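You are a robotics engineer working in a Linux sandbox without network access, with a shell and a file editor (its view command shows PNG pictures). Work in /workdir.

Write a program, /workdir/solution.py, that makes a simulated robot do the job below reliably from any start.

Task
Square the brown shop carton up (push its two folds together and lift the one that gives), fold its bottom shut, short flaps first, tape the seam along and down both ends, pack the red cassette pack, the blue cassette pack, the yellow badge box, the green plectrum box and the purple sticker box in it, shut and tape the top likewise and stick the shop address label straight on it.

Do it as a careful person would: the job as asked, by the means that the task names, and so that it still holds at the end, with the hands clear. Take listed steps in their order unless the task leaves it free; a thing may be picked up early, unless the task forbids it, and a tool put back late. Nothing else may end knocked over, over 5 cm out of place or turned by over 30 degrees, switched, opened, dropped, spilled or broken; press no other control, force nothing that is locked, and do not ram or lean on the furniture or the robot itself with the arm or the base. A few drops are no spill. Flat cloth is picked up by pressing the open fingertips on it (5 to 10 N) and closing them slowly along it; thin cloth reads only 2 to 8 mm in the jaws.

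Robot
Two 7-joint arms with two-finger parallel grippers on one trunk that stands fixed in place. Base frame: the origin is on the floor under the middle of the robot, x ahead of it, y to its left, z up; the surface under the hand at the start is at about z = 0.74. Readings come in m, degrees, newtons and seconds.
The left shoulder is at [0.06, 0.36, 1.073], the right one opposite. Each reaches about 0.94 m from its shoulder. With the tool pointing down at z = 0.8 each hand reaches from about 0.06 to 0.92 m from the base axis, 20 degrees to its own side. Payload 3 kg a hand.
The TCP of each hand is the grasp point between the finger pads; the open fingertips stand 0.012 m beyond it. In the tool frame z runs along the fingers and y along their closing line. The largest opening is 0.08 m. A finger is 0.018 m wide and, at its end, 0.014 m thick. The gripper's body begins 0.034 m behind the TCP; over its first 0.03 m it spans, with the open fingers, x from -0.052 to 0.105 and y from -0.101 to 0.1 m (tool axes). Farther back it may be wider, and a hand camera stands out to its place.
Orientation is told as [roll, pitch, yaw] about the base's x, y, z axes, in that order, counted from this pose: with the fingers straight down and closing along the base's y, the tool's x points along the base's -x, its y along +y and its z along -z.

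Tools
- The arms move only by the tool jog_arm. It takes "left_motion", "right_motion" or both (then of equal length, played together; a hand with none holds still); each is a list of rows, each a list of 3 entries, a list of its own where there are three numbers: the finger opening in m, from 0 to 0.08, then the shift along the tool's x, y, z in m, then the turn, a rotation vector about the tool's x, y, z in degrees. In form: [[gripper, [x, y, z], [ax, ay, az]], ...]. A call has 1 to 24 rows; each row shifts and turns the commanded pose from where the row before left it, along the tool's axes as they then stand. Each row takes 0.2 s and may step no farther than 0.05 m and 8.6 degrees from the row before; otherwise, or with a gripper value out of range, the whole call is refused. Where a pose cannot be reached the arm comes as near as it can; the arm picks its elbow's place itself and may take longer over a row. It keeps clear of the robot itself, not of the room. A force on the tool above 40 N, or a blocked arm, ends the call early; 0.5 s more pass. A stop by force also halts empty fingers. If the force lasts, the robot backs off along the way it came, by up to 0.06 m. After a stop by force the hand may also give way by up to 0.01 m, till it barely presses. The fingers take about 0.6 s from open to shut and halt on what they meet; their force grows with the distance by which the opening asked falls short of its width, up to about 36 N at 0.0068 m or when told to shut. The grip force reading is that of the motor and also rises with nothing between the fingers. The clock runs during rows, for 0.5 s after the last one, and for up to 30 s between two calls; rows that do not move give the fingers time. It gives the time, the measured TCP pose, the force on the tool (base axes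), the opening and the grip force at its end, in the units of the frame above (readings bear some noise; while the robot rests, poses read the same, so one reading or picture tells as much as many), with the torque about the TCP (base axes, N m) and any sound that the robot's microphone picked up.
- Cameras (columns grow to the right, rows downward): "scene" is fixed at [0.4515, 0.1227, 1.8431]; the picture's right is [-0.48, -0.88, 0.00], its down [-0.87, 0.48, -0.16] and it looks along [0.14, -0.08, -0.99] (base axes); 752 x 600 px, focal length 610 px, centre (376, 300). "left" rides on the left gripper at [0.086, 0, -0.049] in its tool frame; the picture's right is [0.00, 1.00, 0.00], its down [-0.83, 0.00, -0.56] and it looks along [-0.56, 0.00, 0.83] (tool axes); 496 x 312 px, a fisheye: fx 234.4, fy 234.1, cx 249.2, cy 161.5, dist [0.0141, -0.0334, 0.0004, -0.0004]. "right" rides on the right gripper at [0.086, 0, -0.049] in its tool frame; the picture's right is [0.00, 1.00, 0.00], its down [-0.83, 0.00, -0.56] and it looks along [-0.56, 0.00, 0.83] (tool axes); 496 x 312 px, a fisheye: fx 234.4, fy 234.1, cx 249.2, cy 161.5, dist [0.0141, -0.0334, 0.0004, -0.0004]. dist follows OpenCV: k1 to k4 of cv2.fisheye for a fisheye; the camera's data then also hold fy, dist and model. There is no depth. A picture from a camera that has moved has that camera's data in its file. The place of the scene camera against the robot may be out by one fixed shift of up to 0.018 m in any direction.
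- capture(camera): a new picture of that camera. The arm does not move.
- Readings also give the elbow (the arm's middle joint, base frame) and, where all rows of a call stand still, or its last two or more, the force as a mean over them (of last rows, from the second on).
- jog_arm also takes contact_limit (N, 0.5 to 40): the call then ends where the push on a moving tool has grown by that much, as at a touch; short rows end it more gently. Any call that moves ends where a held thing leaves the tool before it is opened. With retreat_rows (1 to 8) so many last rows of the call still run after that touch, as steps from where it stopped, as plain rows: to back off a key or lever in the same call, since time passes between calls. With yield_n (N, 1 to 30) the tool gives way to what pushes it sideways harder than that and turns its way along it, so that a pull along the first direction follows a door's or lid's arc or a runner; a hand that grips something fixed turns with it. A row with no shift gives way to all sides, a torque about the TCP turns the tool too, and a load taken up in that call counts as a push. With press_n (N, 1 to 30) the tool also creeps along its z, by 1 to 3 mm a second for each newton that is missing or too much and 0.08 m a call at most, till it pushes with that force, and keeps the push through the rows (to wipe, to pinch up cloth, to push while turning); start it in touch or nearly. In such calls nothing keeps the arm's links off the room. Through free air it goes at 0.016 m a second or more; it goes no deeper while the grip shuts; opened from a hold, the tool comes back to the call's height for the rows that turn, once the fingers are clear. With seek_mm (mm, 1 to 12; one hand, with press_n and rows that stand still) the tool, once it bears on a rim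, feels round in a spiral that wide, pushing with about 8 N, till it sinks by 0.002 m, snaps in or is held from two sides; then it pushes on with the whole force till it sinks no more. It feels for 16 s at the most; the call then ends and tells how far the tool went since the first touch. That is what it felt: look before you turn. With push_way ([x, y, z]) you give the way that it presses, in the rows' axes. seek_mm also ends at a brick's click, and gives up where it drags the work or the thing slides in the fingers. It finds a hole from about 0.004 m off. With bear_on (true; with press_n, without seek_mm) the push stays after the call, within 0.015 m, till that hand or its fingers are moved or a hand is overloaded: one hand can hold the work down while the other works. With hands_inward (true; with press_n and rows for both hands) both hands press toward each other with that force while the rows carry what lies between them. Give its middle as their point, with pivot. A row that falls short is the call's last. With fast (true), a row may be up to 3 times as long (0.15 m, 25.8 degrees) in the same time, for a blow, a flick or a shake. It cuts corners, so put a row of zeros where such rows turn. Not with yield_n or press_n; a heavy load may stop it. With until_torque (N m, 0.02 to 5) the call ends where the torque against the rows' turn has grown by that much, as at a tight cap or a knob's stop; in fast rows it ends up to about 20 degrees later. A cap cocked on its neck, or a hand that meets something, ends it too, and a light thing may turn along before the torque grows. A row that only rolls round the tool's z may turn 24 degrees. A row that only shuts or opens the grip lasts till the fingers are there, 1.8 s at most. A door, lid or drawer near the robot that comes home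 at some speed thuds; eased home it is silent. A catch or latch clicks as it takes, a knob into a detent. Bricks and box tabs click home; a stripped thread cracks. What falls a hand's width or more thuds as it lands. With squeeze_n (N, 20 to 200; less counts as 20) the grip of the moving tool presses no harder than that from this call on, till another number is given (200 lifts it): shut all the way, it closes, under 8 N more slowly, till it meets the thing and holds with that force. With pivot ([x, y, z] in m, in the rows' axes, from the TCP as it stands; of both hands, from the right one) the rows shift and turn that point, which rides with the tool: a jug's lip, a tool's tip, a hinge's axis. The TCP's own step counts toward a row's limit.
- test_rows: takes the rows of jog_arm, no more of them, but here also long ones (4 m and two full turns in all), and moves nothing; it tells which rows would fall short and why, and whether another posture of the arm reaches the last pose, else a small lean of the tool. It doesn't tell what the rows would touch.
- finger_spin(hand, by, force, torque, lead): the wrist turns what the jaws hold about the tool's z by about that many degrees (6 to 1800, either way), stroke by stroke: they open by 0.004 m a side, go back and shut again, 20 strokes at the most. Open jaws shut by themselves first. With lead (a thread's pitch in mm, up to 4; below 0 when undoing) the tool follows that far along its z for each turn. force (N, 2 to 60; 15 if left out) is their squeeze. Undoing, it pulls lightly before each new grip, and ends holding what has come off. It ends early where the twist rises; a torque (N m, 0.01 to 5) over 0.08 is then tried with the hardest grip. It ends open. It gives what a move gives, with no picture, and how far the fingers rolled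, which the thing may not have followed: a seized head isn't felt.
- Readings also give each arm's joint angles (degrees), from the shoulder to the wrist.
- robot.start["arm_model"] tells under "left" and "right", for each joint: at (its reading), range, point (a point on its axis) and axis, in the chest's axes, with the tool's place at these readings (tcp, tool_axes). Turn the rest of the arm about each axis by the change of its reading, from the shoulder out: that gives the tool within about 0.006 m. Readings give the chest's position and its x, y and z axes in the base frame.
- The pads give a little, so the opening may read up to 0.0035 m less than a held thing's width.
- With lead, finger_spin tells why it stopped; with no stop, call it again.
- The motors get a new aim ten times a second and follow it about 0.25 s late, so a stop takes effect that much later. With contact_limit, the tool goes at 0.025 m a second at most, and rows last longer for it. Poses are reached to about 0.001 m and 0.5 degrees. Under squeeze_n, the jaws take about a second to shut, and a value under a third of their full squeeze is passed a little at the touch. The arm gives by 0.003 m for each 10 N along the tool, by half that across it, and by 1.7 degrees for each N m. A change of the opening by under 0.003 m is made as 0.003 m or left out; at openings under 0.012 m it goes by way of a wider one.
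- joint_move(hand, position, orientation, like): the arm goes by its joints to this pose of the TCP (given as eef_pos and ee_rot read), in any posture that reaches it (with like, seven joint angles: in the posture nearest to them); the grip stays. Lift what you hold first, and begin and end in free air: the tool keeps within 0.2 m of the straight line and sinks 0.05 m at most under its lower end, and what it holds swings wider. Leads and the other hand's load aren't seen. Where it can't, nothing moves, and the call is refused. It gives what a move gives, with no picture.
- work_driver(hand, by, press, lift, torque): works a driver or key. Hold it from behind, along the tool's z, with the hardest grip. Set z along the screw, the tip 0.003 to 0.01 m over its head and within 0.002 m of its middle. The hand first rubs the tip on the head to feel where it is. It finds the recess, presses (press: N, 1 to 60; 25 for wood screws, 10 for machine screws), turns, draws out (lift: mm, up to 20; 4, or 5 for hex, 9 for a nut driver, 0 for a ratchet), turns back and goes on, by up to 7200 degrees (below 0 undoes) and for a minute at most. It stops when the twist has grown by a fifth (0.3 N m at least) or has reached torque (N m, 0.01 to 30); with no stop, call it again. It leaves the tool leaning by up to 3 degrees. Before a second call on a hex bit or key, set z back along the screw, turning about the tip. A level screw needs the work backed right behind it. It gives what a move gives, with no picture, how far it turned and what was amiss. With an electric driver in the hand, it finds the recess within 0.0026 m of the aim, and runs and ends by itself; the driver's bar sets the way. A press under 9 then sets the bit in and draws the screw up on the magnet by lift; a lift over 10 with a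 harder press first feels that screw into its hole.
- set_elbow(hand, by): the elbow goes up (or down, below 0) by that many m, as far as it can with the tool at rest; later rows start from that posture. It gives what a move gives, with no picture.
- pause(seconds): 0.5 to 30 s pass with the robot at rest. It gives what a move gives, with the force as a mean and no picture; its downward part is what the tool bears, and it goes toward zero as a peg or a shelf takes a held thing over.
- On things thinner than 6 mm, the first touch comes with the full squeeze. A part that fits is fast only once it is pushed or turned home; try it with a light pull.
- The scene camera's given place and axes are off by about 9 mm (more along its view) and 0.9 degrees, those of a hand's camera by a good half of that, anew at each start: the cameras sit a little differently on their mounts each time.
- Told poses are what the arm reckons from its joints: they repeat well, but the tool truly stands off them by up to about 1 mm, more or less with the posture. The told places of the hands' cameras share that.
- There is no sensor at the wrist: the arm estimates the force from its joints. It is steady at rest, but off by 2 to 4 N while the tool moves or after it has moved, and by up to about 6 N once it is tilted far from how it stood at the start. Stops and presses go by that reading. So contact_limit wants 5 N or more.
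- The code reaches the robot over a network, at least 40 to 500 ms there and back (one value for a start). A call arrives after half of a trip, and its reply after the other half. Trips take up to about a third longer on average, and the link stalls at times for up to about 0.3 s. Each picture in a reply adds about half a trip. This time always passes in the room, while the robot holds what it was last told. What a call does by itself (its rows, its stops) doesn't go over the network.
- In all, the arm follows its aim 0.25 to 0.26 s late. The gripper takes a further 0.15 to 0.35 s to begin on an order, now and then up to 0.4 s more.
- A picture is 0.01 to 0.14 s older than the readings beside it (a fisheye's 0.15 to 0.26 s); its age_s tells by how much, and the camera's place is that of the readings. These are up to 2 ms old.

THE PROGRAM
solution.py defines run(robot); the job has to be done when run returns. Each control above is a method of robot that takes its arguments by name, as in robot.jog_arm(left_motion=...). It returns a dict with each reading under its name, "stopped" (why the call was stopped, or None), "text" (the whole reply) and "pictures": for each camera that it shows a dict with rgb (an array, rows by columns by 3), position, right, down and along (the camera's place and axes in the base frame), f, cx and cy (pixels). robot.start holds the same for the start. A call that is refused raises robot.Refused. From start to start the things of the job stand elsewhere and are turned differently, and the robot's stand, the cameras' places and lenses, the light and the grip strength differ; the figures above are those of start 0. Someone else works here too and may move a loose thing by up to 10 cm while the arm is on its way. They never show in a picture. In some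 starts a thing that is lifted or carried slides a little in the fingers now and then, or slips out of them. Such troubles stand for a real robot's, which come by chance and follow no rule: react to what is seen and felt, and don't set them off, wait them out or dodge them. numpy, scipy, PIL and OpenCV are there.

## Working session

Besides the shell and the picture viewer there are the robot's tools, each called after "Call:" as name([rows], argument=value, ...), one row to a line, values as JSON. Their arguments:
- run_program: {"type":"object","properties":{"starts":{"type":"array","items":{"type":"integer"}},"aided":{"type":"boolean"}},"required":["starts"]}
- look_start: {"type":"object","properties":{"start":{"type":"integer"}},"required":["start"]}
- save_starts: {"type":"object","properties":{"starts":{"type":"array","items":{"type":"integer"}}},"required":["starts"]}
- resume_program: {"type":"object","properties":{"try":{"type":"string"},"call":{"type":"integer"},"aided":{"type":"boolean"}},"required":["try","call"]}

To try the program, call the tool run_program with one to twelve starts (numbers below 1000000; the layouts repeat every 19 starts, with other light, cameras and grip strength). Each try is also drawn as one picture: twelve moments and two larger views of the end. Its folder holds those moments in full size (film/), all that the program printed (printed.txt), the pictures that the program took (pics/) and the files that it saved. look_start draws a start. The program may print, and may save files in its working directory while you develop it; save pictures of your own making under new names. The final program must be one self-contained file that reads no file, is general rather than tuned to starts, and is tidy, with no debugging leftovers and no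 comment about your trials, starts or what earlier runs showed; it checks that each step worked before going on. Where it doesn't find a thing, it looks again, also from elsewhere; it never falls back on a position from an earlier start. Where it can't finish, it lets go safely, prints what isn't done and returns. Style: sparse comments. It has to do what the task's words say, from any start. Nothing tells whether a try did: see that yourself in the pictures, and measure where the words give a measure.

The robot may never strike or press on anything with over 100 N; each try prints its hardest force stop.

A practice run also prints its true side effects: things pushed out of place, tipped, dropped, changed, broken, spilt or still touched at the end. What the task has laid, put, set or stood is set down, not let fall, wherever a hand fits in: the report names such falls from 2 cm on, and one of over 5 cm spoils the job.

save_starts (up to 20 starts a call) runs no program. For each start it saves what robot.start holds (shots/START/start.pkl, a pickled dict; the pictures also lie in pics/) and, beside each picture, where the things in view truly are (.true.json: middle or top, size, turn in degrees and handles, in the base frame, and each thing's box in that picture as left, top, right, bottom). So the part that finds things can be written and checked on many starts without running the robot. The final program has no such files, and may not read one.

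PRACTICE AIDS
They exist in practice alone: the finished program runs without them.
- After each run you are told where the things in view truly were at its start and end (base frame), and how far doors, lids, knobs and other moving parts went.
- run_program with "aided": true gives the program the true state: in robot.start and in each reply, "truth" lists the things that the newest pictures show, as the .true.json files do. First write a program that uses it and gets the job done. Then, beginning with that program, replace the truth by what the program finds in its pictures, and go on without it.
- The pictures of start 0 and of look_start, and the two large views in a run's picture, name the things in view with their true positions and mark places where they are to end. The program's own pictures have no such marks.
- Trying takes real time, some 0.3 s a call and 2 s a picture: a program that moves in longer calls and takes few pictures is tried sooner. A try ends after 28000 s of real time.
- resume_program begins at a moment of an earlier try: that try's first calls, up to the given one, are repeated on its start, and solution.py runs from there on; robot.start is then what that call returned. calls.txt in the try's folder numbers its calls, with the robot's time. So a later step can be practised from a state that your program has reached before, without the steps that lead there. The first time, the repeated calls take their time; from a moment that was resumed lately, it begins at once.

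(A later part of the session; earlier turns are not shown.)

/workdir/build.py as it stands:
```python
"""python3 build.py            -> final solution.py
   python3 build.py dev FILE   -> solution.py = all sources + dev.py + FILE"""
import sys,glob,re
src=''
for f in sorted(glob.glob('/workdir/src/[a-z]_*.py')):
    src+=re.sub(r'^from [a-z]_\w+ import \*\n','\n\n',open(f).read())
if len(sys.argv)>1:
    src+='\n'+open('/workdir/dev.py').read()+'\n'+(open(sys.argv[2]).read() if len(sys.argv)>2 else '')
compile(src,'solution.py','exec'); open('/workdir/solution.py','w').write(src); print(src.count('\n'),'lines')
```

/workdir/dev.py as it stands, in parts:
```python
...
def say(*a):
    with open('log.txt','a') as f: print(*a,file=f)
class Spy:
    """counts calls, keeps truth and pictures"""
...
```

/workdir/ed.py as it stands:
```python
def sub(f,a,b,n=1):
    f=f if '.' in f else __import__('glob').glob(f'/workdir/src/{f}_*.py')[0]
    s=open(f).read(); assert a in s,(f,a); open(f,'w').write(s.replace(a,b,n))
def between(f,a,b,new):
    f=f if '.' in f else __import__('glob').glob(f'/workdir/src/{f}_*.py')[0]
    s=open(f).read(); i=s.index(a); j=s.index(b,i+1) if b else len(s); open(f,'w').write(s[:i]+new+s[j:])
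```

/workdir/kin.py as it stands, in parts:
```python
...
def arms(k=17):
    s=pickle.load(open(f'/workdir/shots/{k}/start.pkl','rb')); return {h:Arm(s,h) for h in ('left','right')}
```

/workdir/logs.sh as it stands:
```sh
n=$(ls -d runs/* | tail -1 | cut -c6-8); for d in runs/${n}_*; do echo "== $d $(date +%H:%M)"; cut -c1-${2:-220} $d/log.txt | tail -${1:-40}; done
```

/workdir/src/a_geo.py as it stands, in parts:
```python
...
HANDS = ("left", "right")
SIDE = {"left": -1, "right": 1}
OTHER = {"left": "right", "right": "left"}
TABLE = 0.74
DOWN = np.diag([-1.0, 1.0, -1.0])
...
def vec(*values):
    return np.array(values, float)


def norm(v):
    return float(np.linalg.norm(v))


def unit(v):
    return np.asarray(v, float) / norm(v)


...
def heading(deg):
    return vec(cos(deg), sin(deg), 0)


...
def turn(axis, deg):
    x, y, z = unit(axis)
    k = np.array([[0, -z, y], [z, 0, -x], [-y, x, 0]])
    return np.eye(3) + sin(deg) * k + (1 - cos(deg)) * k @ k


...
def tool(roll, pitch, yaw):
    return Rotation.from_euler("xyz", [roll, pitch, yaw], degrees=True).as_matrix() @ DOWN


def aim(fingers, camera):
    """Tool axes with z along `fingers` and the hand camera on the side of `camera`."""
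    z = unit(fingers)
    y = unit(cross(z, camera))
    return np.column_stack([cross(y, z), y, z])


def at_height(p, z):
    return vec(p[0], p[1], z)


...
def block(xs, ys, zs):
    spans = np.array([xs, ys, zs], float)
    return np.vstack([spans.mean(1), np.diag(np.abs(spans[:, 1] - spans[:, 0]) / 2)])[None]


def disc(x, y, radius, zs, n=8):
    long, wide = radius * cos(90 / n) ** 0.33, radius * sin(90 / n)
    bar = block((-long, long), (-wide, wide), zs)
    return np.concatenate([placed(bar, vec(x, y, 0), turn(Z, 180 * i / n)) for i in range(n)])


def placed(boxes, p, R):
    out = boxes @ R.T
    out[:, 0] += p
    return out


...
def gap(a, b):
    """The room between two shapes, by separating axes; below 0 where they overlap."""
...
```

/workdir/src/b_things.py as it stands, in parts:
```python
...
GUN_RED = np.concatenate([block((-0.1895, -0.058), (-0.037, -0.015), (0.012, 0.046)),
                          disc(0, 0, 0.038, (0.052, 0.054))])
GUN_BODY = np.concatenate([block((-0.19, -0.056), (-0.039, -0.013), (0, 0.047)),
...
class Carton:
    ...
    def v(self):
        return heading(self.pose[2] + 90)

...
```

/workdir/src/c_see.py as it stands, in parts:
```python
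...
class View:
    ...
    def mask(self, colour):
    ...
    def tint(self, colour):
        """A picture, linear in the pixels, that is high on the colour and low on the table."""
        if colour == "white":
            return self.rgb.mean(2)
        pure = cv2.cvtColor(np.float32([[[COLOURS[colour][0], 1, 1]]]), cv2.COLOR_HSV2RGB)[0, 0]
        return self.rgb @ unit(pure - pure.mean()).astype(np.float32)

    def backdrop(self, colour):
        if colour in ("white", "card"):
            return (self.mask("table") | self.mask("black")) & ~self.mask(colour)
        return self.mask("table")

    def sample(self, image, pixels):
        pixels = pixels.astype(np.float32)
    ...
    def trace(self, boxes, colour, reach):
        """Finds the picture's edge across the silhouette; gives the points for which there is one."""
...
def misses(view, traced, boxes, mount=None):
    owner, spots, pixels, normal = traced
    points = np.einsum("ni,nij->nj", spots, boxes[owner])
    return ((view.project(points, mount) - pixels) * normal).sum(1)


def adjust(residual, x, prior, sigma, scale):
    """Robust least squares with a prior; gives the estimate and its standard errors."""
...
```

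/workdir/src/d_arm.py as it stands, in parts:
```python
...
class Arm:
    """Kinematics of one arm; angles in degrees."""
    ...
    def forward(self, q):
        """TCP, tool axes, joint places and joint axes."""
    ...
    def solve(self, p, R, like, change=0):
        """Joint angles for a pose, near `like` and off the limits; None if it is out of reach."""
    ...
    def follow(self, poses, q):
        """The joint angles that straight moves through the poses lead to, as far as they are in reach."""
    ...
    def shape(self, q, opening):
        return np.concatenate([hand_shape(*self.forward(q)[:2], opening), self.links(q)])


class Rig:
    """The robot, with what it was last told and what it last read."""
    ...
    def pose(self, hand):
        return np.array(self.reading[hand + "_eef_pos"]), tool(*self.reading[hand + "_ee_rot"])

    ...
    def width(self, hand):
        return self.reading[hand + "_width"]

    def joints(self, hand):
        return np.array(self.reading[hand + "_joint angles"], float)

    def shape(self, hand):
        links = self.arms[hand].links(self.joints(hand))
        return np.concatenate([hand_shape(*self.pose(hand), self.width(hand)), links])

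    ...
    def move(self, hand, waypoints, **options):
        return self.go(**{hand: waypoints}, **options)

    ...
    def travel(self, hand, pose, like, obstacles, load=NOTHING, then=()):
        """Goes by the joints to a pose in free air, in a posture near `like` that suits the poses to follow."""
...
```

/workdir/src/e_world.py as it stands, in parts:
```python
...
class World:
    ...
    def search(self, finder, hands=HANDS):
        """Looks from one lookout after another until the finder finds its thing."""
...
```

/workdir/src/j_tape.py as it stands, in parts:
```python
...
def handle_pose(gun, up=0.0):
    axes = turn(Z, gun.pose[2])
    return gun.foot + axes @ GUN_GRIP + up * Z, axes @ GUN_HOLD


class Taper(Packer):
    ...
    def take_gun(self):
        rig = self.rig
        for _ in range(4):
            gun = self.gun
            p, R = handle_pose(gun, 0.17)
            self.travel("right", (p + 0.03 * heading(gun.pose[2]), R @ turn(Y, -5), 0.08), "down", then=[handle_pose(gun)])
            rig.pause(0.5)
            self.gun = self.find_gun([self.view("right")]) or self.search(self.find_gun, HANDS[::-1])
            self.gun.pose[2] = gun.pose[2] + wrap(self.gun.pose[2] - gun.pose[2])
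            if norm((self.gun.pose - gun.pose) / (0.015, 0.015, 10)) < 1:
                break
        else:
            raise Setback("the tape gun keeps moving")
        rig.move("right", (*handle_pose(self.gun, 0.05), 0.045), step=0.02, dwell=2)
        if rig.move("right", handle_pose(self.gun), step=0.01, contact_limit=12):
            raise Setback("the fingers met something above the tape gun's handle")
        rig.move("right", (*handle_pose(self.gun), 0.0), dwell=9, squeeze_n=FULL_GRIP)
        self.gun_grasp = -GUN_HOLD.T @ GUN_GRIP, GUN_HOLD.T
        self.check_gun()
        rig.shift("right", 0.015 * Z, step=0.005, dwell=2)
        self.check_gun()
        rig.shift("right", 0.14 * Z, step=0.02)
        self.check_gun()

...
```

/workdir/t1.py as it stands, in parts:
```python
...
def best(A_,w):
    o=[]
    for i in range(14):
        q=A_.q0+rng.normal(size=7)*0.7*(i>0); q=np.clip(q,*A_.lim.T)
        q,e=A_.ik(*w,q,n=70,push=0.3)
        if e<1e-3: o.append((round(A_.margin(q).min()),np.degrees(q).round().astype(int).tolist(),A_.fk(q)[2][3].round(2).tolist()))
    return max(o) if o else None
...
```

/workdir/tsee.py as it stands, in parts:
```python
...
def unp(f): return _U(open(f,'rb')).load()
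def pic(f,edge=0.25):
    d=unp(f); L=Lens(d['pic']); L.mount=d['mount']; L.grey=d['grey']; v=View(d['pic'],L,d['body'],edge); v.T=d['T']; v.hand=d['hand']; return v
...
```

View /workdir/v/a.png

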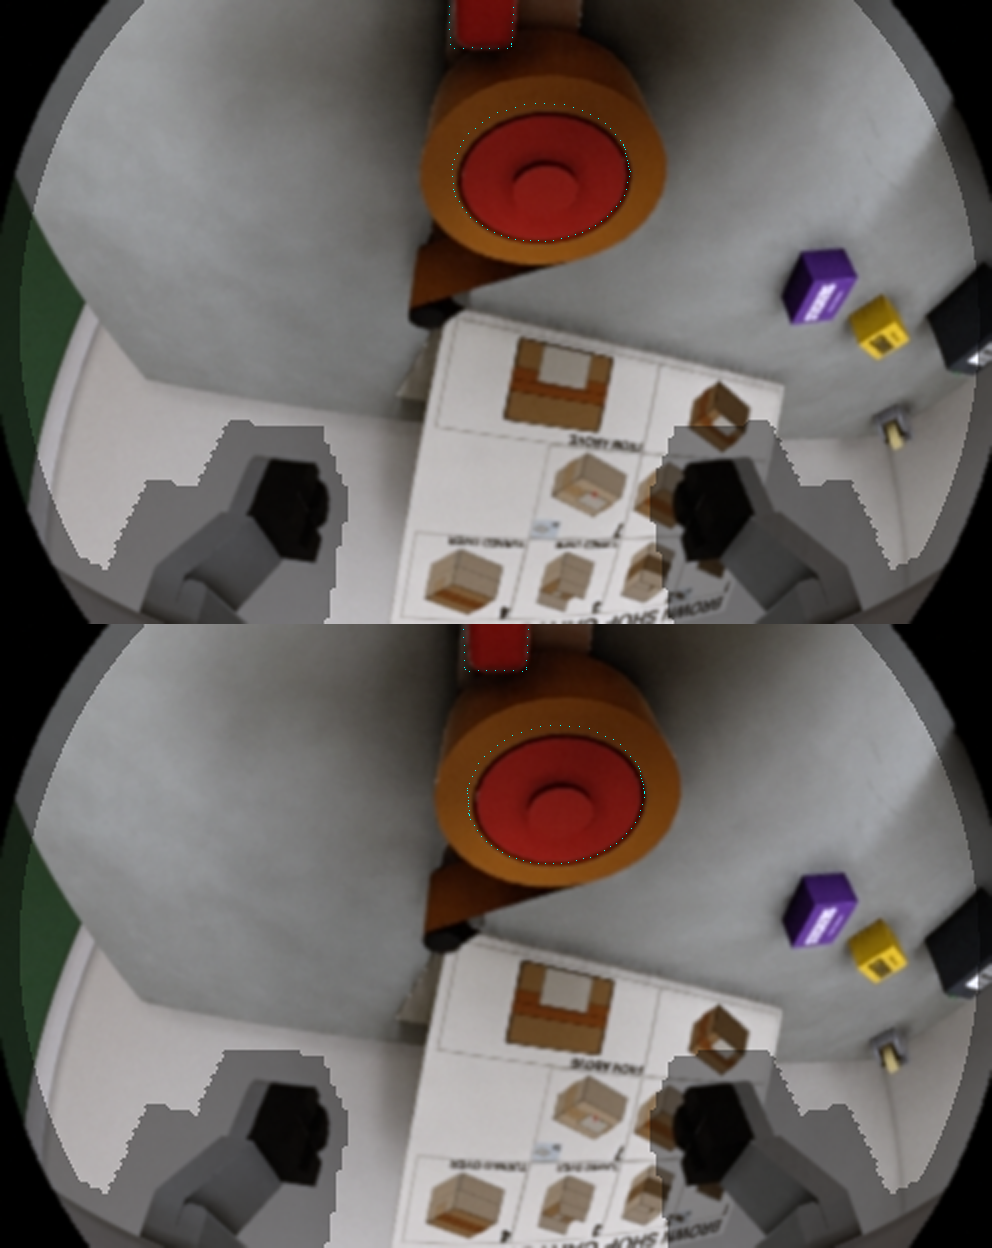

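```bash
cd /workdir; python3 - <<'E'
from ed import *
sub('c','''            return self.rgb.mean(2)
''','''            return self.rgb.mean(2)
        if colour == "red":
            return self.rgb[..., 0] - self.rgb[..., 1]
''')
sub('c','''        return self.mask("table")

    def sample''','''        return self.mask("table") | self.mask("card") if colour == "red" else self.mask("table")

    def sample''')
E
python3 - <<'E'
from tsee import *
data=[]
for f in sorted(glob.glob('runs/0[89]*/p0*.pkl')):
    d=unp(f)
    if 'red tape gun' in d['T'] and d['hand']=='right' and (np.abs(d['mount']).sum()>0):
        t=d['T']['red tape gun']
        if abs(t['centre'][2]-.769)<.002 and norm(np.array(d['pic']['position'])-t['centre'])<.42: data.append((pic(f,.22),t,f))
print(len(data),sorted({f[5:16] for _,_,f in data}))
def model(x,t):
    sh=np.concatenate([block((x[0],x[1]),(x[2],x[3]),(x[4],x[5])),disc(x[6],x[7],x[8],(x[9]-.001,x[9]+.001))])
    return placed(sh,at_height(t['centre'],TABLE)+turn(Z,t['yaw'])@vec(.036,.009,0),turn(Z,t['yaw']))
x0=x=vec(-.1895,-.058,-.037,-.015,.012,.046,0,0,.038,.053)
for reach,sc in((5,3),(3,1.5),(3,1)):
    tr=[v.trace(model(x,t),'red',reach) for v,t,_ in data]
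    res=lambda p:np.concatenate([misses(v,k,model(p,t)) for (v,t,_),k in zip(data,tr)])
    x,e=adjust(res,x,x0,np.full(10,.002),sc); print(x*1e3,np.median(abs(res(x))),len(res(x)))
print(e*1e3)
E
```

```text
2 ['093_start4/']
[-189.5    -58.     -37.     -15.      12.      46.       0.861    1.292   35.94    53.414] 0.14581269477795877 43
[-189.5    -58.     -37.     -15.      12.      46.       1.473    1.345   35.098   53.82 ] 0.16853305304014943 54
[-189.5    -58.     -37.     -15.      12.      46.       1.28     1.356   35.375   53.709] 0.11807177212376374 48
[2.    2.    2.    2.    2.    2.    1.309 0.348 0.505 1.497]
```

```bash
cd /workdir; python3 - <<'E'
from ed import *
sub('b','disc(0, 0, 0.038, (0.052, 0.054))','disc(0, 0, 0.0355, (0.0527, 0.0547))')
sub('j','''            p, R = handle_pose(gun, 0.17)
            self.travel("right", (p + 0.03 * heading(gun.pose[2]), R @ turn(Y, -5), 0.08), "down", then=[handle_pose(gun)])
''','''            above = handle_pose(gun, 0.17)[0] - 0.03 * heading(gun.pose[2]), turn(Z, gun.pose[2]) @ DOWN, 0.08
            self.travel("right", above, "down", then=[handle_pose(gun)])
''')
E
ls runs/093*/; grep -n "" runs/093*/calls.txt | sed -n '225,240p' | tr '\n' ' '; cat start0/pics/000_scene.json | head -c 600
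```

```text
calls.txt
film
film.png
log.txt
p0172.pkl
p0173.pkl
p0215.pkl
p0216.pkl
p0219.pkl
p0227.pkl
p0254.pkl
p0255.pkl
p0258.pkl
pics
printed.txt
solution.py
{"position": [0.4515, 0.1227, 1.8431], "right": [-0.4812, -0.8766, 0.0], "down": [-0.8658, 0.4753, -0.1563], "along": [0.137, -0.0752, -0.9877], "f": 609.8, "cx": 376.0, "cy": 300.0, "age_s": 0.114}
```

View /workdir/runs/093_start4/film.png

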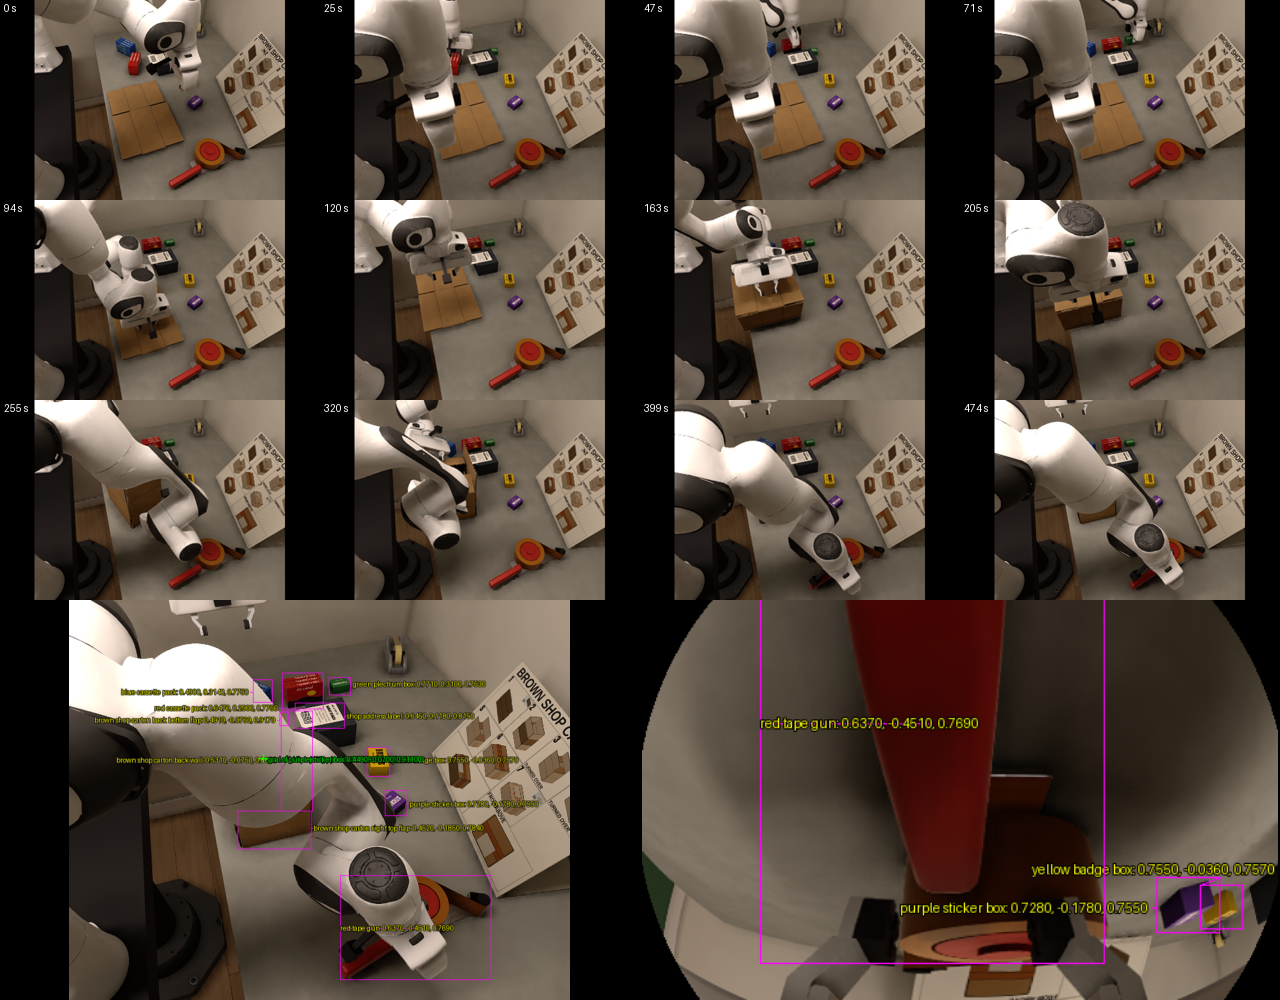

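```bash
cd /workdir; cat > x_probe.py <<'E'
def run(robot):
    st=pickle.load(open('/workdir/shots/4/start.pkl','rb')); robot.start['arm_model']=st['arm_model']
    A={h:Arm(st,h) for h in HANDS}; r=robot.start
    p,R=np.array(r['right_eef_pos']),tool(*r['right_ee_rot']); say(p,R[:,2],r['right_joint angles'],r['left_eef_pos'],r['left_joint angles'])
    def T(d,n=10):
        t=robot.test_rows(right_motion=[[0.0,(R.T@d/n).tolist(),[0,0,0]]]*n)['text']; say(d,t[:520].replace('\n',' '))
    T(vec(0,.1,0)); T(vec(-.1,0,0))
    q=np.array(r['right_joint angles']); say('wrist',A['right'].forward(q)[2][[3,5,6]])
E
python3 build.py dev x_probe.py
```

```text
2115 lines
```

Call:
resume_program(try="093_start4", call=237, aided=true)

```text
start 4: the program ran to its end; ended at 430 s after 2 calls; force stops 0; side effects: shop carton back bottom is still touched; shop carton front bottom is still touched; shop gun is still touched; picture: runs/094_start4/film.png
truly, at the start (base frame, m): brown shop carton middle [0.47, -0.081, 0.742], turned -88.0 degrees; red cassette pack middle [0.516, 0.155, 0.775], turned -113.0 degrees; brown shop carton inside top [0.428, -0.083, 0.823], turned -88.0 degrees; blue cassette pack middle [0.498, 0.314, 0.775], turned 127.0 degrees; yellow badge box middle [0.755, -0.036, 0.757], turned -106.0 degrees; green plectrum box middle [0.762, 0.224, 0.753], turned 164.0 degrees; purple sticker box middle [0.728, -0.178, 0.755], turned -155.0 degrees; shop address label middle [0.645, 0.118, 0.815], turned -90.0 degrees; brown shop carton back top flap middle [0.563, -0.239, 0.751], turned to 0.0 degrees (shut 90.0, open 0.0); brown shop carton right top flap middle [0.56, -0.269, 0.745], turned to -0.0 degrees (shut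 90.0, open 0.0); brown shop carton back wall middle [0.474, -0.241, 0.751], turned to 178.0 degrees (shut 90.0, open 0.0); label feeder middle [0.671, 0.118, 0.777], turned -90.0 degrees; brown shop carton right wall middle [0.475, -0.272, 0.745], turned to 2.0 degrees (shut 90.0, open 0.0); brown shop carton front top flap middle [0.559, -0.079, 0.742], turned to 0.0 degrees (shut 90.0, open 0.0); brown shop carton left top flap middle [0.554, -0.049, 0.748], turned to 0.0 degrees (shut 90.0, open 0.0); red tape gun middle [0.636, -0.452, 0.769], turned 12.0 degrees
truly, at the end (base frame, m): brown shop carton middle [0.369, -0.071, 0.869], turned -89.0 degrees; red cassette pack middle [0.647, 0.29, 0.775], turned -180.0 degrees; brown shop carton inside top [0.451, -0.07, 0.911], turned -89.0 degrees; yellow badge box middle [0.755, -0.036, 0.757], turned -106.0 degrees; green plectrum box middle [0.771, 0.31, 0.753], turned 180.0 degrees; purple sticker box middle [0.728, -0.178, 0.755], turned -155.0 degrees; shop address label middle [0.645, 0.118, 0.815], turned -90.0 degrees; brown shop carton left bottom flap middle [0.448, -0.002, 0.913], turned to 90.0 degrees (shut 90.0, open 0.0); red tape gun middle [0.449, -0.201, 1.078], turned -91.0 degrees; brown shop carton left wall middle [0.449, 0.039, 0.869], turned to 87.6 degrees (shut 90.0, open 0.0); brown shop carton front bottom flap middle [0.41, -0.071, 0.917], turned to 90.3 degrees (shut 90.0, open 0.0); brown shop carton back bottom flap middle [0.492, -0.076, 0.917], turned to 90.3 degrees (shut 90.0, open 0.0); brown shop carton back wall middle [0.533, -0.075, 0.869], turned to 92.4 degrees (shut 90.0, open 0.0); brown shop carton right bottom flap middle [0.454, -0.144, 0.913], turned to 90.0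 degrees (shut 90.0, open 0.0); brown shop carton left top flap middle [0.449, 0.039, 0.784], turned to -0.0 degrees (shut 90.0, open 0.0); brown shop carton front top flap middle [0.369, -0.071, 0.78], turned to 0.5 degrees (shut 90.0, open 0.0)
truly, parts that move: brown shop carton back top flap turns from 90 (shut) to 0 (open) degrees: 0 at the start, 0 to 1.9 on the way, 1.1 at the end; brown shop carton right top flap turns from 90 (shut) to 0 (open) degrees: -0 at the start, -0 to -0 on the way, -0 at the end; brown shop carton back wall turns from 90 (shut) to 0 (open) degrees: 178 at the start, 89.4 to 178 on the way, 92.4 at the end; brown shop carton right wall turns from 90 (shut) to 0 (open) degrees: 2 at the start, 2 to 90.6 on the way, 87.6 at the end; brown shop carton front top flap turns from 90 (shut) to 0 (open) degrees: 0 at the start, -0.7 to 1 on the way, 0.5 at the end; brown shop carton left top flap turns from 90 (shut) to 0 (open) degrees: 0 at the start, 0 to 0 on the way, -0 at the end; brown shop carton left bottom flap turns from 90 (shut) to 0 (open) degrees: 0 at the start, 0 to 92.2 on the way, 90 at the end; brown shop carton right bottom flap turns from 90 (shut) to 0 (open) degrees: 0.1 at the start, 0.1 to 93.6 on the way, 90 at the end
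```

```bash
cd /workdir; ./logs.sh 60 700
```

```text
== runs/094_start4 04:08
[ 0.449 -0.179  1.106] [ 0.953 -0.032 -0.302] [12.2, -37.8, 15.6, 160.7, -114.8, 24.1, -53.4] [0.4514, -0.0002, 0.933] [20.8, 5.7, 21.1, 138.9, 46.4, 24.1, -88.9]
[0.  0.1 0. ] right hand would fall short: row 5, 6, 7, 8, 9, 10 (row 5: the arm would meet the other arm; short by 0.006 m and 0.0 degrees; no clear posture reaches the last pose from here)
[-0.1  0.   0. ] every row is in reach
wrist [[-0.073 -0.366  1.371]
 [ 0.269 -0.236  1.228]
 [ 0.354 -0.176  1.136]]
```

```bash
cd /workdir; cat > dbg2.py <<'E'
from tsee import *
st=pickle.load(open('shots/4/start.pkl','rb')); A={h:Arm(st,h) for h in HANDS}
N='slab bump cam wrist f f f f upper elbow fore plate link7'.split()
def pairs(ql,qr,wl=.03,wr=.02,n=4):
    a,b=A['left'].shape(np.array(ql,float),wl),A['right'].shape(np.array(qr,float),wr)
    return [f'{g*1e3:.0f} L{N[i]} R{N[j]}' for g,i,j in sorted((gap(a[[i]],b[[j]]),i,j) for i in range(13) for j in range(13))[:n]]
if __name__=='__main__':
    ql=[20.8,5.7,21.1,138.9,46.4,24.1,-88.9]; qr=[14,-34,22,158,-107,28,-56]
    print(pairs(ql,qr,n=6)); 
    for h,q in(('left',ql),('right',qr)): print(A[h].forward(np.array(q,float))[0],A[h].forward(np.array(q,float))[2][3:],A[h].forward(np.array(q,float))[3][4:])
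E
python3 dbg2.py; python3 - <<'E'
import cv2,glob,numpy as np
fs=sorted(glob.glob('/workdir/runs/094_start4/film/*')); print(fs[-4:])
E
```

```text
['48 Lwrist Rslab', '53 Lbump Rslab', '55 Lfore Rslab', '72 Lslab Rslab', '74 Llink7 Rslab', '104 Lf Rslab']
[ 0.451 -0.001  0.933] [[0.15  0.294 1.38 ]
 [0.361 0.093 1.117]
 [0.361 0.093 1.117]
 [0.45  0.044 1.022]] [[-0.417  0.411  0.811]
 [ 0.011  0.894 -0.448]
 [-0.009  0.448  0.894]]
[ 0.443 -0.131  1.102] [[-0.057 -0.358  1.378]
 [ 0.263 -0.192  1.223]
 [ 0.263 -0.192  1.223]
 [ 0.348 -0.129  1.133]] [[ 0.748  0.332 -0.574]
 [-0.233 -0.68  -0.696]
 [ 0.952 -0.014 -0.305]]
['/workdir/runs/094_start4/film/08_406s.png', '/workdir/runs/094_start4/film/09_406s.png', '/workdir/runs/094_start4/film/10_429s.png', '/workdir/runs/094_start4/film/11_430s.png']
```

```bash
cd /workdir; cat > x_probe.py <<'E'
def run(robot):
    global SPY
    SPY=Spy(robot); rig=Rig(SPY); rng=np.random.default_rng(1); out=[]; obs=block((0,1),(-1,1),(0,.85)); other={}
    for k in range(44):
        c=vec(rng.uniform(.42,.55),rng.uniform(-.12,.05),rng.uniform(1.0,1.1)); kind=k%4
        P={}
        for h in HANDS:
            s=SIDE[h]; out_=vec(0,-s,0)
            if kind==0 or (kind in(1,2) and h=='left'): P[h]=(c+.17*out_+rng.normal(0,.03,3),aim(-Z-rng.uniform(-.2,.7)*out_+rng.normal(0,.15,3),turn(Z,rng.choice([0,0,40,-40,90*s*-1]))@out_)),'down'
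            elif kind==3: P[h]=(c+.13*out_+rng.normal(0,.03,3),turn(Y,rng.uniform(-60,20))@aim(-out_-rng.uniform(.2,.6)*Z,Z)),'inward'
            else: P[h]=(c+.17*out_+vec(0,0,.08 if kind==1 else -.06)+rng.normal(0,.03,3),turn(X,-rng.uniform(0,60))@aim(X-.32*Z,Z)),'gun'
        try:
            for h in HANDS:
                if k: rig.move(h,(rig.told[h][0]+vec(0,-SIDE[h]*.08,0),rig.told[h][1],rng.choice([0,.03,.08])),step=.05)
            for h in HANDS:
                e,w=rng.choice([0,25,-25]),rng.choice([0,40,-40]); like=rig.arms[h].solve(*P[h][0],P[h][1],vec(e,0,-e,0,w,0,-w))
                if like is None: like=P[h][1]
                rig.travel(h,P[h][0],like,np.concatenate([obs,block((-1,1),(.55,1),(0,2))]))
        except Setback as e: say(k,e)
        for h in HANDS:
            p,R=rig.told[h]; qo=rig.joints(OTHER[h]); F=rig.arms[OTHER[h]].forward(qo)
            for i in range(14):
                goal=[F[0],F[0]-.1*F[1][:,2],F[2][5],F[2][5]*.6+F[2][3]*.4][i%4]+rng.normal(0,.07,3)
                d=unit(goal-p)*.018; t=robot.test_rows(**{h+'_motion':[[rig.opening[h],(R.T@d).tolist(),[0,0,0]]]*24})['text']
                out.append(dict(h=h,q={a:rig.joints(a) for a in HANDS},w={a:rig.width(a) for a in HANDS},p=p,R=R,d=d,t=t))
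    pickle.dump(out,open('/workdir/selfcol.pkl','wb'))
    import collections
    say(collections.Counter((re.findall(r'\(row \d+: ([^;]*)',o['t']) or ['ok'])[0][:50] for o in out))
E
python3 build.py dev x_probe.py
```

```text
2135 lines
```

Call:
run_program(starts=[4], aided=true)

```text
start 4: the program ran to its end; ended at 437 s after 1390 calls; force stops 0; side effects: none; picture: runs/095_start4/film.png
truly, at the start (base frame, m): brown shop carton middle [0.47, -0.081, 0.742], turned -88.0 degrees; red cassette pack middle [0.516, 0.155, 0.775], turned -113.0 degrees; brown shop carton inside top [0.428, -0.083, 0.823], turned -88.0 degrees; blue cassette pack middle [0.498, 0.314, 0.775], turned 127.0 degrees; yellow badge box middle [0.755, -0.036, 0.757], turned -106.0 degrees; green plectrum box middle [0.762, 0.224, 0.753], turned 164.0 degrees; purple sticker box middle [0.728, -0.178, 0.755], turned -155.0 degrees; shop address label middle [0.645, 0.118, 0.815], turned -90.0 degrees; brown shop carton back top flap middle [0.563, -0.239, 0.751], turned to 0.0 degrees (shut 90.0, open 0.0); brown shop carton right top flap middle [0.56, -0.269, 0.745], turned to -0.0 degrees (shut 90.0, open 0.0); brown shop carton back wall middle [0.474, -0.241, 0.751], turned to 178.0 degrees (shut 90.0, open 0.0); label feeder middle [0.671, 0.118, 0.777], turned -90.0 degrees; brown shop carton right wall middle [0.475, -0.272, 0.745], turned to 2.0 degrees (shut 90.0, open 0.0); brown shop carton front top flap middle [0.559, -0.079, 0.742], turned to 0.0 degrees (shut 90.0, open 0.0); brown shop carton left top flap middle [0.554, -0.049, 0.748], turned to 0.0 degrees (shut 90.0, open 0.0); red tape gun middle [0.636, -0.452, 0.769], turned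 12.0 degrees
truly, at the end (base frame, m): brown shop carton middle [0.47, -0.081, 0.742], turned -88.0 degrees; red cassette pack middle [0.516, 0.155, 0.775], turned -113.0 degrees; brown shop carton inside top [0.428, -0.083, 0.823], turned -88.0 degrees; blue cassette pack middle [0.498, 0.314, 0.775], turned 127.0 degrees; yellow badge box middle [0.755, -0.036, 0.757], turned -106.0 degrees; green plectrum box middle [0.762, 0.224, 0.753], turned 164.0 degrees; purple sticker box middle [0.728, -0.178, 0.755], turned -155.0 degrees; shop address label middle [0.645, 0.118, 0.815], turned -90.0 degrees; brown shop carton right top flap middle [0.56, -0.269, 0.745], turned to -0.0 degrees (shut 90.0, open 0.0); brown shop carton back top flap middle [0.563, -0.239, 0.751], turned to 0.0 degrees (shut 90.0, open 0.0); brown shop carton right wall middle [0.475, -0.272, 0.745], turned to 2.0 degrees (shut 90.0, open 0.0); brown shop carton back wall middle [0.474, -0.241, 0.751], turned to 178.0 degrees (shut 90.0, open 0.0); red tape gun middle [0.636, -0.452, 0.769], turned 12.0 degrees; brown shop carton right bottom flap middle [0.39, -0.274, 0.745], turned to -0.0 degrees (shut 90.0, open 0.0); brown shop carton back bottom flap middle [0.385, -0.244, 0.751], turned to 0.0 degrees (shut 90.0, open 0.0); brown shop carton front top flap middle [0.559, -0.079, 0.742], turned to 0.0 degrees (shut 90.0, open 0.0)
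truly, parts that move: brown shop carton back top flap turns from 90 (shut) to 0 (open) degrees: 0 at the start, 0 to 0 on the way, 0 at the end; brown shop carton right top flap turns from 90 (shut) to 0 (open) degrees: -0 at the start, -0 to -0 on the way, -0 at the end; brown shop carton back wall turns from 90 (shut) to 0 (open) degrees: 178 at the start, 178 to 178 on the way, 178 at the end; brown shop carton right wall turns from 90 (shut) to 0 (open) degrees: 2 at the start, 2 to 2 on the way, 2 at the end; brown shop carton front top flap turns from 90 (shut) to 0 (open) degrees: 0 at the start, 0 to 0 on the way, 0 at the end; brown shop carton left top flap turns from 90 (shut) to 0 (open) degrees: 0 at the start, 0 to 0 on the way, 0 at the end; brown shop carton back bottom flap turns from 90 (shut) to 0 (open) degrees: 0 at the start, 0 to 0 on the way, 0 at the end; brown shop carton left wall turns from 90 (shut) to 0 (open) degrees: 2 at the start, 2 to 2 on the way, 2 at the end
```

```bash
cd /workdir; ./logs.sh 20 700; ls -la selfcol.pkl
```

```text
== runs/095_start4 04:17
25 the right hand fell short
26 the left arm would touch the wall
27 the left arm would touch the wall
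28 the left arm would touch the wall
29 the left arm would touch the wall
30 the left arm would touch the wall
31 the left arm would touch the wall
32 the left arm would touch the wall
33 the left arm would touch the wall
34 the left arm would touch the wall
35 the left arm would touch the wall
36 the left arm would touch the wall
37 the left arm would touch the wall
38 the left arm would touch the wall
39 the left arm would touch the wall
40 the left arm would touch the wall
41 the left arm would touch the wall
42 the left arm would touch the wall
43 the left arm would touch the wall
Counter({'ok': 764, 'the arm would meet the other arm': 425, 'the arm is stretched': 38, 'joint 5 at its end (1 is at the shoulder)': 2, 'joint 5, 6 at its end (1 is at the shoulder)': 1, 'joint 7 at its end (1 is at the shoulder)': 1, 'joint 1 at its end (1 is at the shoulder)': 1})
-rw-r--r-- 1 agent agent 480784 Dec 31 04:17 selfcol.pkl
```

```bash
cd /workdir; cat > fitself.py <<'E'
from dbg2 import *
import re,collections
from scipy.optimize import least_squares
D=pickle.load(open('selfcol.pkl','rb'))[:26*28+28]; S=[]
for o in D:
    m=re.search(r'\(row (\d+): the arm would meet the other arm; short by ([\d.]+) m and ([\d.]+)',o['t'])
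    if not m: continue
    k,s=int(m[1]),float(m[2]); h=o['h']
    if k==1 and s>.016: continue
    p=o['p']+o['d']*(k-s/.018); path=A[h].follow([(p,o['R'])],o['q'][h])
    if len(path)<2: continue
    q=dict(o['q']); q[h]=path[-1]; S.append((q,o['w'],s))
pickle.dump(S,open('selfS.pkl','wb')); print(len(S))
G=collections.defaultdict(list)
for q,w,s in S:
    g,a,b=pairs(q['left'],q['right'],w['left'],w['right'],1)[0].split(); G[tuple(sorted((a[1:],b[1:])))].append(int(g))
for k,v in sorted(G.items(),key=lambda kv:-len(kv[1])): print(k,len(v),np.percentile(v,[0,25,50,75,100]).round())
print(np.percentile([s for _,_,s in S],[0,25,50,75,100]))
E
python3 fitself.py
```

```text
425
('cam', 'slab') 65 [-59. -44. -33. -24.  56.]
('slab', 'slab') 61 [-83. -55. -38. -23.  43.]
('slab', 'wrist') 42 [-40. -25. -14.  -4.  62.]
('fore', 'slab') 36 [-44. -15.   6.  34.  71.]
('plate', 'slab') 27 [-43. -18. -13. -10.   4.]
('cam', 'wrist') 24 [-38. -19. -11.  -3.  54.]
('bump', 'slab') 23 [-40. -10.   1.  33.  55.]
('f', 'slab') 20 [-38. -24. -11.   8.  66.]
('f', 'wrist') 14 [-29.  -8.  -5.  -1.   7.]
('f', 'fore') 14 [-10.  -5.   0.   4.  20.]
('plate', 'wrist') 13 [-42. -21. -18. -13.  -8.]
('cam', 'fore') 12 [-14. -10.  22.  49.  65.]
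('bump', 'wrist') 11 [-29. -14.  -8.  -2.  49.]
('link7', 'plate') 8 [-30. -24. -20. -18. -14.]
('bump', 'link7') 7 [-16.  -7.   1.   5.  27.]
('bump', 'fore') 6 [-26.  -8.  -6.   3.   8.]
('cam', 'f') 6 [-23. -18. -15.  -9.   0.]
('bump', 'f') 6 [-30. -19.   0.  20.  43.]
('bump', 'cam') 5 [-23. -21. -19.  -6.  24.]
('link7', 'slab') 4 [-7. -5. -4.  9. 48.]
('link7', 'wrist') 3 [-25. -24. -23. -18. -14.]
('link7', 'link7') 3 [-28. -27. -26. -24. -23.]
('f', 'plate') 3 [-20. -10.  -1.   6.  12.]
('fore', 'upper') 2 [-11.  -4.   2.   8.  15.]
('link7', 'upper') 2 [ 0. 10. 19. 28. 38.]
('fore', 'wrist') 2 [42. 43. 44. 45. 46.]
('elbow', 'link7') 1 [50. 50. 50. 50. 50.]
('cam', 'cam') 1 [-38. -38. -38. -38. -38.]
('f', 'link7') 1 [-7. -7. -7. -7. -7.]
('elbow', 'fore') 1 [-31. -31. -31. -31. -31.]
('bump', 'bump') 1 [-11. -11. -11. -11. -11.]
('cam', 'link7') 1 [-5. -5. -5. -5. -5.]
[0.003 0.008 0.012 0.017 0.018]
```

```bash
cd /workdir; cat > fitself.py <<'E'
from dbg2 import *
import collections
S=pickle.load(open('selfS.pkl','rb'))
def spine(h,q):
    p,R,P,ax=A[h].forward(q); T=np.linspace(0,1,21)[:,None]
    seg=dict(upper=(P[1],P[3]),fore=(P[3],P[5]),l6=(P[5],P[6]),l7=(P[6],p-.11*R[:,2]),hand=(p-.11*R[:,2],p))
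    return {k:a+(b-a)*T for k,(a,b) in seg.items()}
G=collections.defaultdict(list)
for q,w,s in S:
    a,b=spine('left',q['left']),spine('right',q['right']); best=(9,)
    for i in a:
        for j in b:
            d=np.linalg.norm(a[i][:,None]-b[j][None],axis=2); k=np.unravel_index(d.argmin(),d.shape); best=min(best,(d.min(),i,j,k))
    G[tuple(sorted(best[1:3]))].append((best[0]*1e3,s))
for k,v in sorted(G.items(),key=lambda kv:-len(kv[1])): v=np.array(v); print(k,len(v),np.percentile(v[:,0],[0,10,25,50,75,90,100]).round())
q=S[0][0]['left']; p,R,P,ax=A['left'].forward(q); print((P[4:]-p)@R)
E
python3 fitself.py
```

```text
('hand', 'hand') 242 [  5.  35.  76. 103. 134. 161. 217.]
('hand', 'l6') 135 [  3.  35.  64. 106. 162. 183. 223.]
('fore', 'hand') 33 [ 53.  74.  84. 115. 159. 175. 195.]
('hand', 'l7') 7 [ 55.  77.  98. 124. 170. 175. 178.]
('fore', 'l6') 3 [ 54.  70.  93. 131. 138. 142. 144.]
('fore', 'l7') 2 [142. 146. 150. 158. 166. 170. 174.]
('fore', 'fore') 2 [129. 131. 132. 135. 137. 139. 140.]
('fore', 'upper') 1 [125. 125. 125. 125. 125. 125. 125.]
[[ 0.082  0.031 -0.207]
 [ 0.082  0.031 -0.207]
 [-0.    -0.    -0.1  ]]
```

```bash
cd /workdir; cat > fitself.py <<'E'
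from dbg2 import *
S=pickle.load(open('selfS.pkl','rb'))
names='elbow f75 f50 f25 wrist j7 z-.15 z-.1 z-.05 tcp cam'.split()
def spine(h,q):
    p,R,P,ax=A[h].forward(q); z=R[:,2]
    return np.array([P[3],*(P[5]+(P[3]-P[5])*t for t in(.75,.5,.25,0)),*(p-d*z for d in(.207,.15,.1,.05,0)),p+R@vec(.086,0,-.06)])
Dm=np.array([np.linalg.norm(spine('left',q['left'])[:,None]-spine('right',q['right'])[None],axis=2) for q,w,s in S])
if __name__=='__main__':
    Ds=np.minimum(Dm,Dm.transpose(0,2,1)); print(names)
    for n,row in zip(names,np.percentile(Ds,1,axis=0)*1e3): print(n.ljust(6),row.round().astype(int))
    ql=[20.8,5.7,21.1,138.9,46.4,24.1,-88.9]; qr=[14,-34,22,158,-107,28,-56]
    print((np.linalg.norm(spine('left',np.array(ql))[:,None]-spine('right',np.array(qr,float))[None],axis=2)*1e3)[3:,3:].round().astype(int))
E
python3 fitself.py; python3 - <<'E'
import pickle
D=pickle.load(open('/workdir/selfcol.pkl','rb'))
for o in [o for o in D[:700] if 'other' in o['t']][::45]: print(o['t'][:260])
E
```

```text
['elbow', 'f75', 'f50', 'f25', 'wrist', 'j7', 'z-.15', 'z-.1', 'z-.05', 'tcp', 'cam']
elbow  [521 456 405 346 290 257 265 280 297 323 257]
f75    [456 416 352 292 234 211 203 204 214 235 185]
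f50    [405 352 307 245 186 181 164 151 138 146 133]
f25    [346 292 245 212 157 168 155 137 109  89  91]
wrist  [290 234 186 157 134 126 118 122 105  72  73]
j7     [257 211 181 168 126 119 104 105 104  74  69]
z-.15  [265 203 164 155 118 104  95  89  65  31  41]
z-.1   [280 204 151 137 122 105  89  63  30  34  19]
z-.05  [297 214 138 109 105 104  65  30  44  31  37]
tcp    [323 235 146  89  72  74  31  34  31  31  44]
cam    [257 185 133  91  73  69  41  19  37  44  77]
[[405 341 278 274 280 294 315 280]
 [399 319 253 232 223 225 238 231]
 [445 356 303 268 244 229 224 228]
 [446 355 298 259 230 210 201 230]
 [454 362 303 261 230 206 193 244]
 [466 376 316 273 240 214 197 266]
 [484 395 335 292 259 232 214 295]
 [532 445 377 341 314 293 280 338]]
left hand would fall short: row 17, 18, 19, 20, 21, 22, 23, 24 (row 17: the arm would meet the other arm; short by 0.012 m and 0.0 degrees; no clear posture reaches the last pose from here)
right hand would fall short: row 15, 16, 17, 18, 19, 20, 21, 22, 23, 24 (row 15: the arm would meet the other arm; short by 0.015 m and 0.0 degrees; no clear posture reaches the last pose from here; it does with the tool turned by [6.0, 28.0, 8.0] degrees abou
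right hand would fall short: row 13, 14, 15, 16, 17, 18, 19, 20, 21, 22, 23, 24 (row 13: the arm would meet the other arm; short by 0.015 m and 0.0 degrees; no clear posture reaches the last pose from here)
right hand would fall short: row 20, 21, 22, 23, 24 (row 20: the arm would meet the other arm; short by 0.007 m and 0.0 degrees; no clear posture reaches the last pose from here; it does with the tool turned by [3.0, -4.0, 14.0] degrees about the base axes)
left hand would fall short: row 22, 23, 24 (row 22: the arm would meet the other arm; short by 0.018 m and 0.0 degrees; no clear posture reaches the last pose from here)
right hand would fall short: row 22, 23, 24 (row 22: the arm would meet the other arm; short by 0.009 m and 0.0 degrees; no clear posture reaches the last pose from here)
right hand would fall short: row 23, 24 (row 23: the arm would meet the other arm; short by 0.016 m and 0.0 degrees; no clear posture reaches the last pose from here; it does with the tool turned by [20.0, 9.0, 20.0] degrees about the base axes)
right hand would fall short: row 17, 18, 19, 20, 21, 22, 23, 24 (row 17: the arm would meet the other arm; short by 0.012 m and 0.0 degrees; no clear posture reaches the last pose from here)
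right hand would fall short: row 19, 20, 21, 22, 23, 24 (row 19: the arm would meet the other arm; short by 0.017 m and 0.0 degrees; no clear posture reaches the last pose from here)
right hand would fall short: row 19, 20, 21, 22, 23, 24 (row 19: the arm would meet the other arm; short by 0.018 m and 0.0 degrees; no clear posture reaches the last pose from here)
```

```bash
cd /workdir; cat > fit2.py <<'E'
from dbg2 import *
import collections
S=pickle.load(open('selfS.pkl','rb')); H={0,1,2,4,5,6,7}
G=collections.defaultdict(list); big=[]
for n,(q,w,s) in enumerate(S):
    a,b=A['left'].shape(q['left'],w['left']),A['right'].shape(q['right'],w['right'])
    g,i,j=min((gap(a[[i]],b[[j]]),i,j) for i in range(13) for j in range(13) if not(i in H and j in H))
    G[tuple(sorted((N[i],N[j])))].append(g*1e3)
    if g>.03: big.append((round(g*1e3),N[i],N[j],q['left'].round().astype(int)[4:].tolist(),q['right'].round().astype(int)[4:].tolist()))
for k,v in sorted(G.items(),key=lambda kv:-len(kv[1]))[:14]: print(k,len(v),np.percentile(v,[0,10,25,50,75,90,100]).round())
print(len(big)); print(*big[::4],sep='\n')
E
python3 fit2.py
```

```text
('slab', 'wrist') 84 [-40. -30. -24.  -9.  10.  31.  70.]
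('cam', 'wrist') 64 [-42. -34. -23. -11.  -2.  17.  57.]
('f', 'wrist') 48 [-40. -29. -23. -12.  -2.  11.  48.]
('fore', 'slab') 47 [-44. -26. -10.   7.  28.  47.  71.]
('bump', 'wrist') 31 [-29. -24. -15.  -5.  19.  37.  63.]
('plate', 'slab') 28 [-43. -30. -17. -13.  -9.  -3.   4.]
('f', 'fore') 23 [-12.  -9.  -6.   1.   5.  13.  26.]
('cam', 'fore') 21 [-14. -11.  -2.  26.  57.  62.  65.]
('plate', 'wrist') 14 [-42. -22. -21. -17. -13.  -9.  -8.]
('bump', 'fore') 11 [-26.  -8.  -7.  -3.   7.  11.  55.]
('wrist', 'wrist') 9 [-33. -31. -26. -19. -14.  -6.  10.]
('link7', 'plate') 8 [-30. -29. -24. -20. -18. -16. -14.]
('bump', 'link7') 7 [-16. -13.  -7.   1.   5.  14.  27.]
('link7', 'link7') 5 [-31. -30. -28. -26. -23. -14.  -7.]
49
(34, 'fore', 'slab', [45, 52, -20], [-2, 71, 6])
(49, 'fore', 'slab', [-8, 54, -98], [-123, -56, -7])
(55, 'fore', 'cam', [4, 62, -113], [-61, 61, -91])
(62, 'fore', 'cam', [-1, 48, 30], [-78, 54, -85])
(63, 'wrist', 'bump', [36, 43, -40], [-2, 78, -47])
(39, 'fore', 'cam', [6, 80, -67], [-68, 51, -117])
(38, 'fore', 'slab', [112, 70, -11], [72, 28, 81])
(35, 'fore', 'slab', [62, 40, -105], [-127, -48, -3])
(70, 'wrist', 'slab', [20, 64, -33], [25, 59, -59])
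(39, 'wrist', 'bump', [20, 64, -33], [24, 37, -57])
(49, 'fore', 'slab', [-4, 42, -99], [-95, 43, -58])
(38, 'fore', 'slab', [1, 40, -111], [-94, 53, -58])
(62, 'wrist', 'slab', [3, 39, -122], [-94, 53, -64])
```

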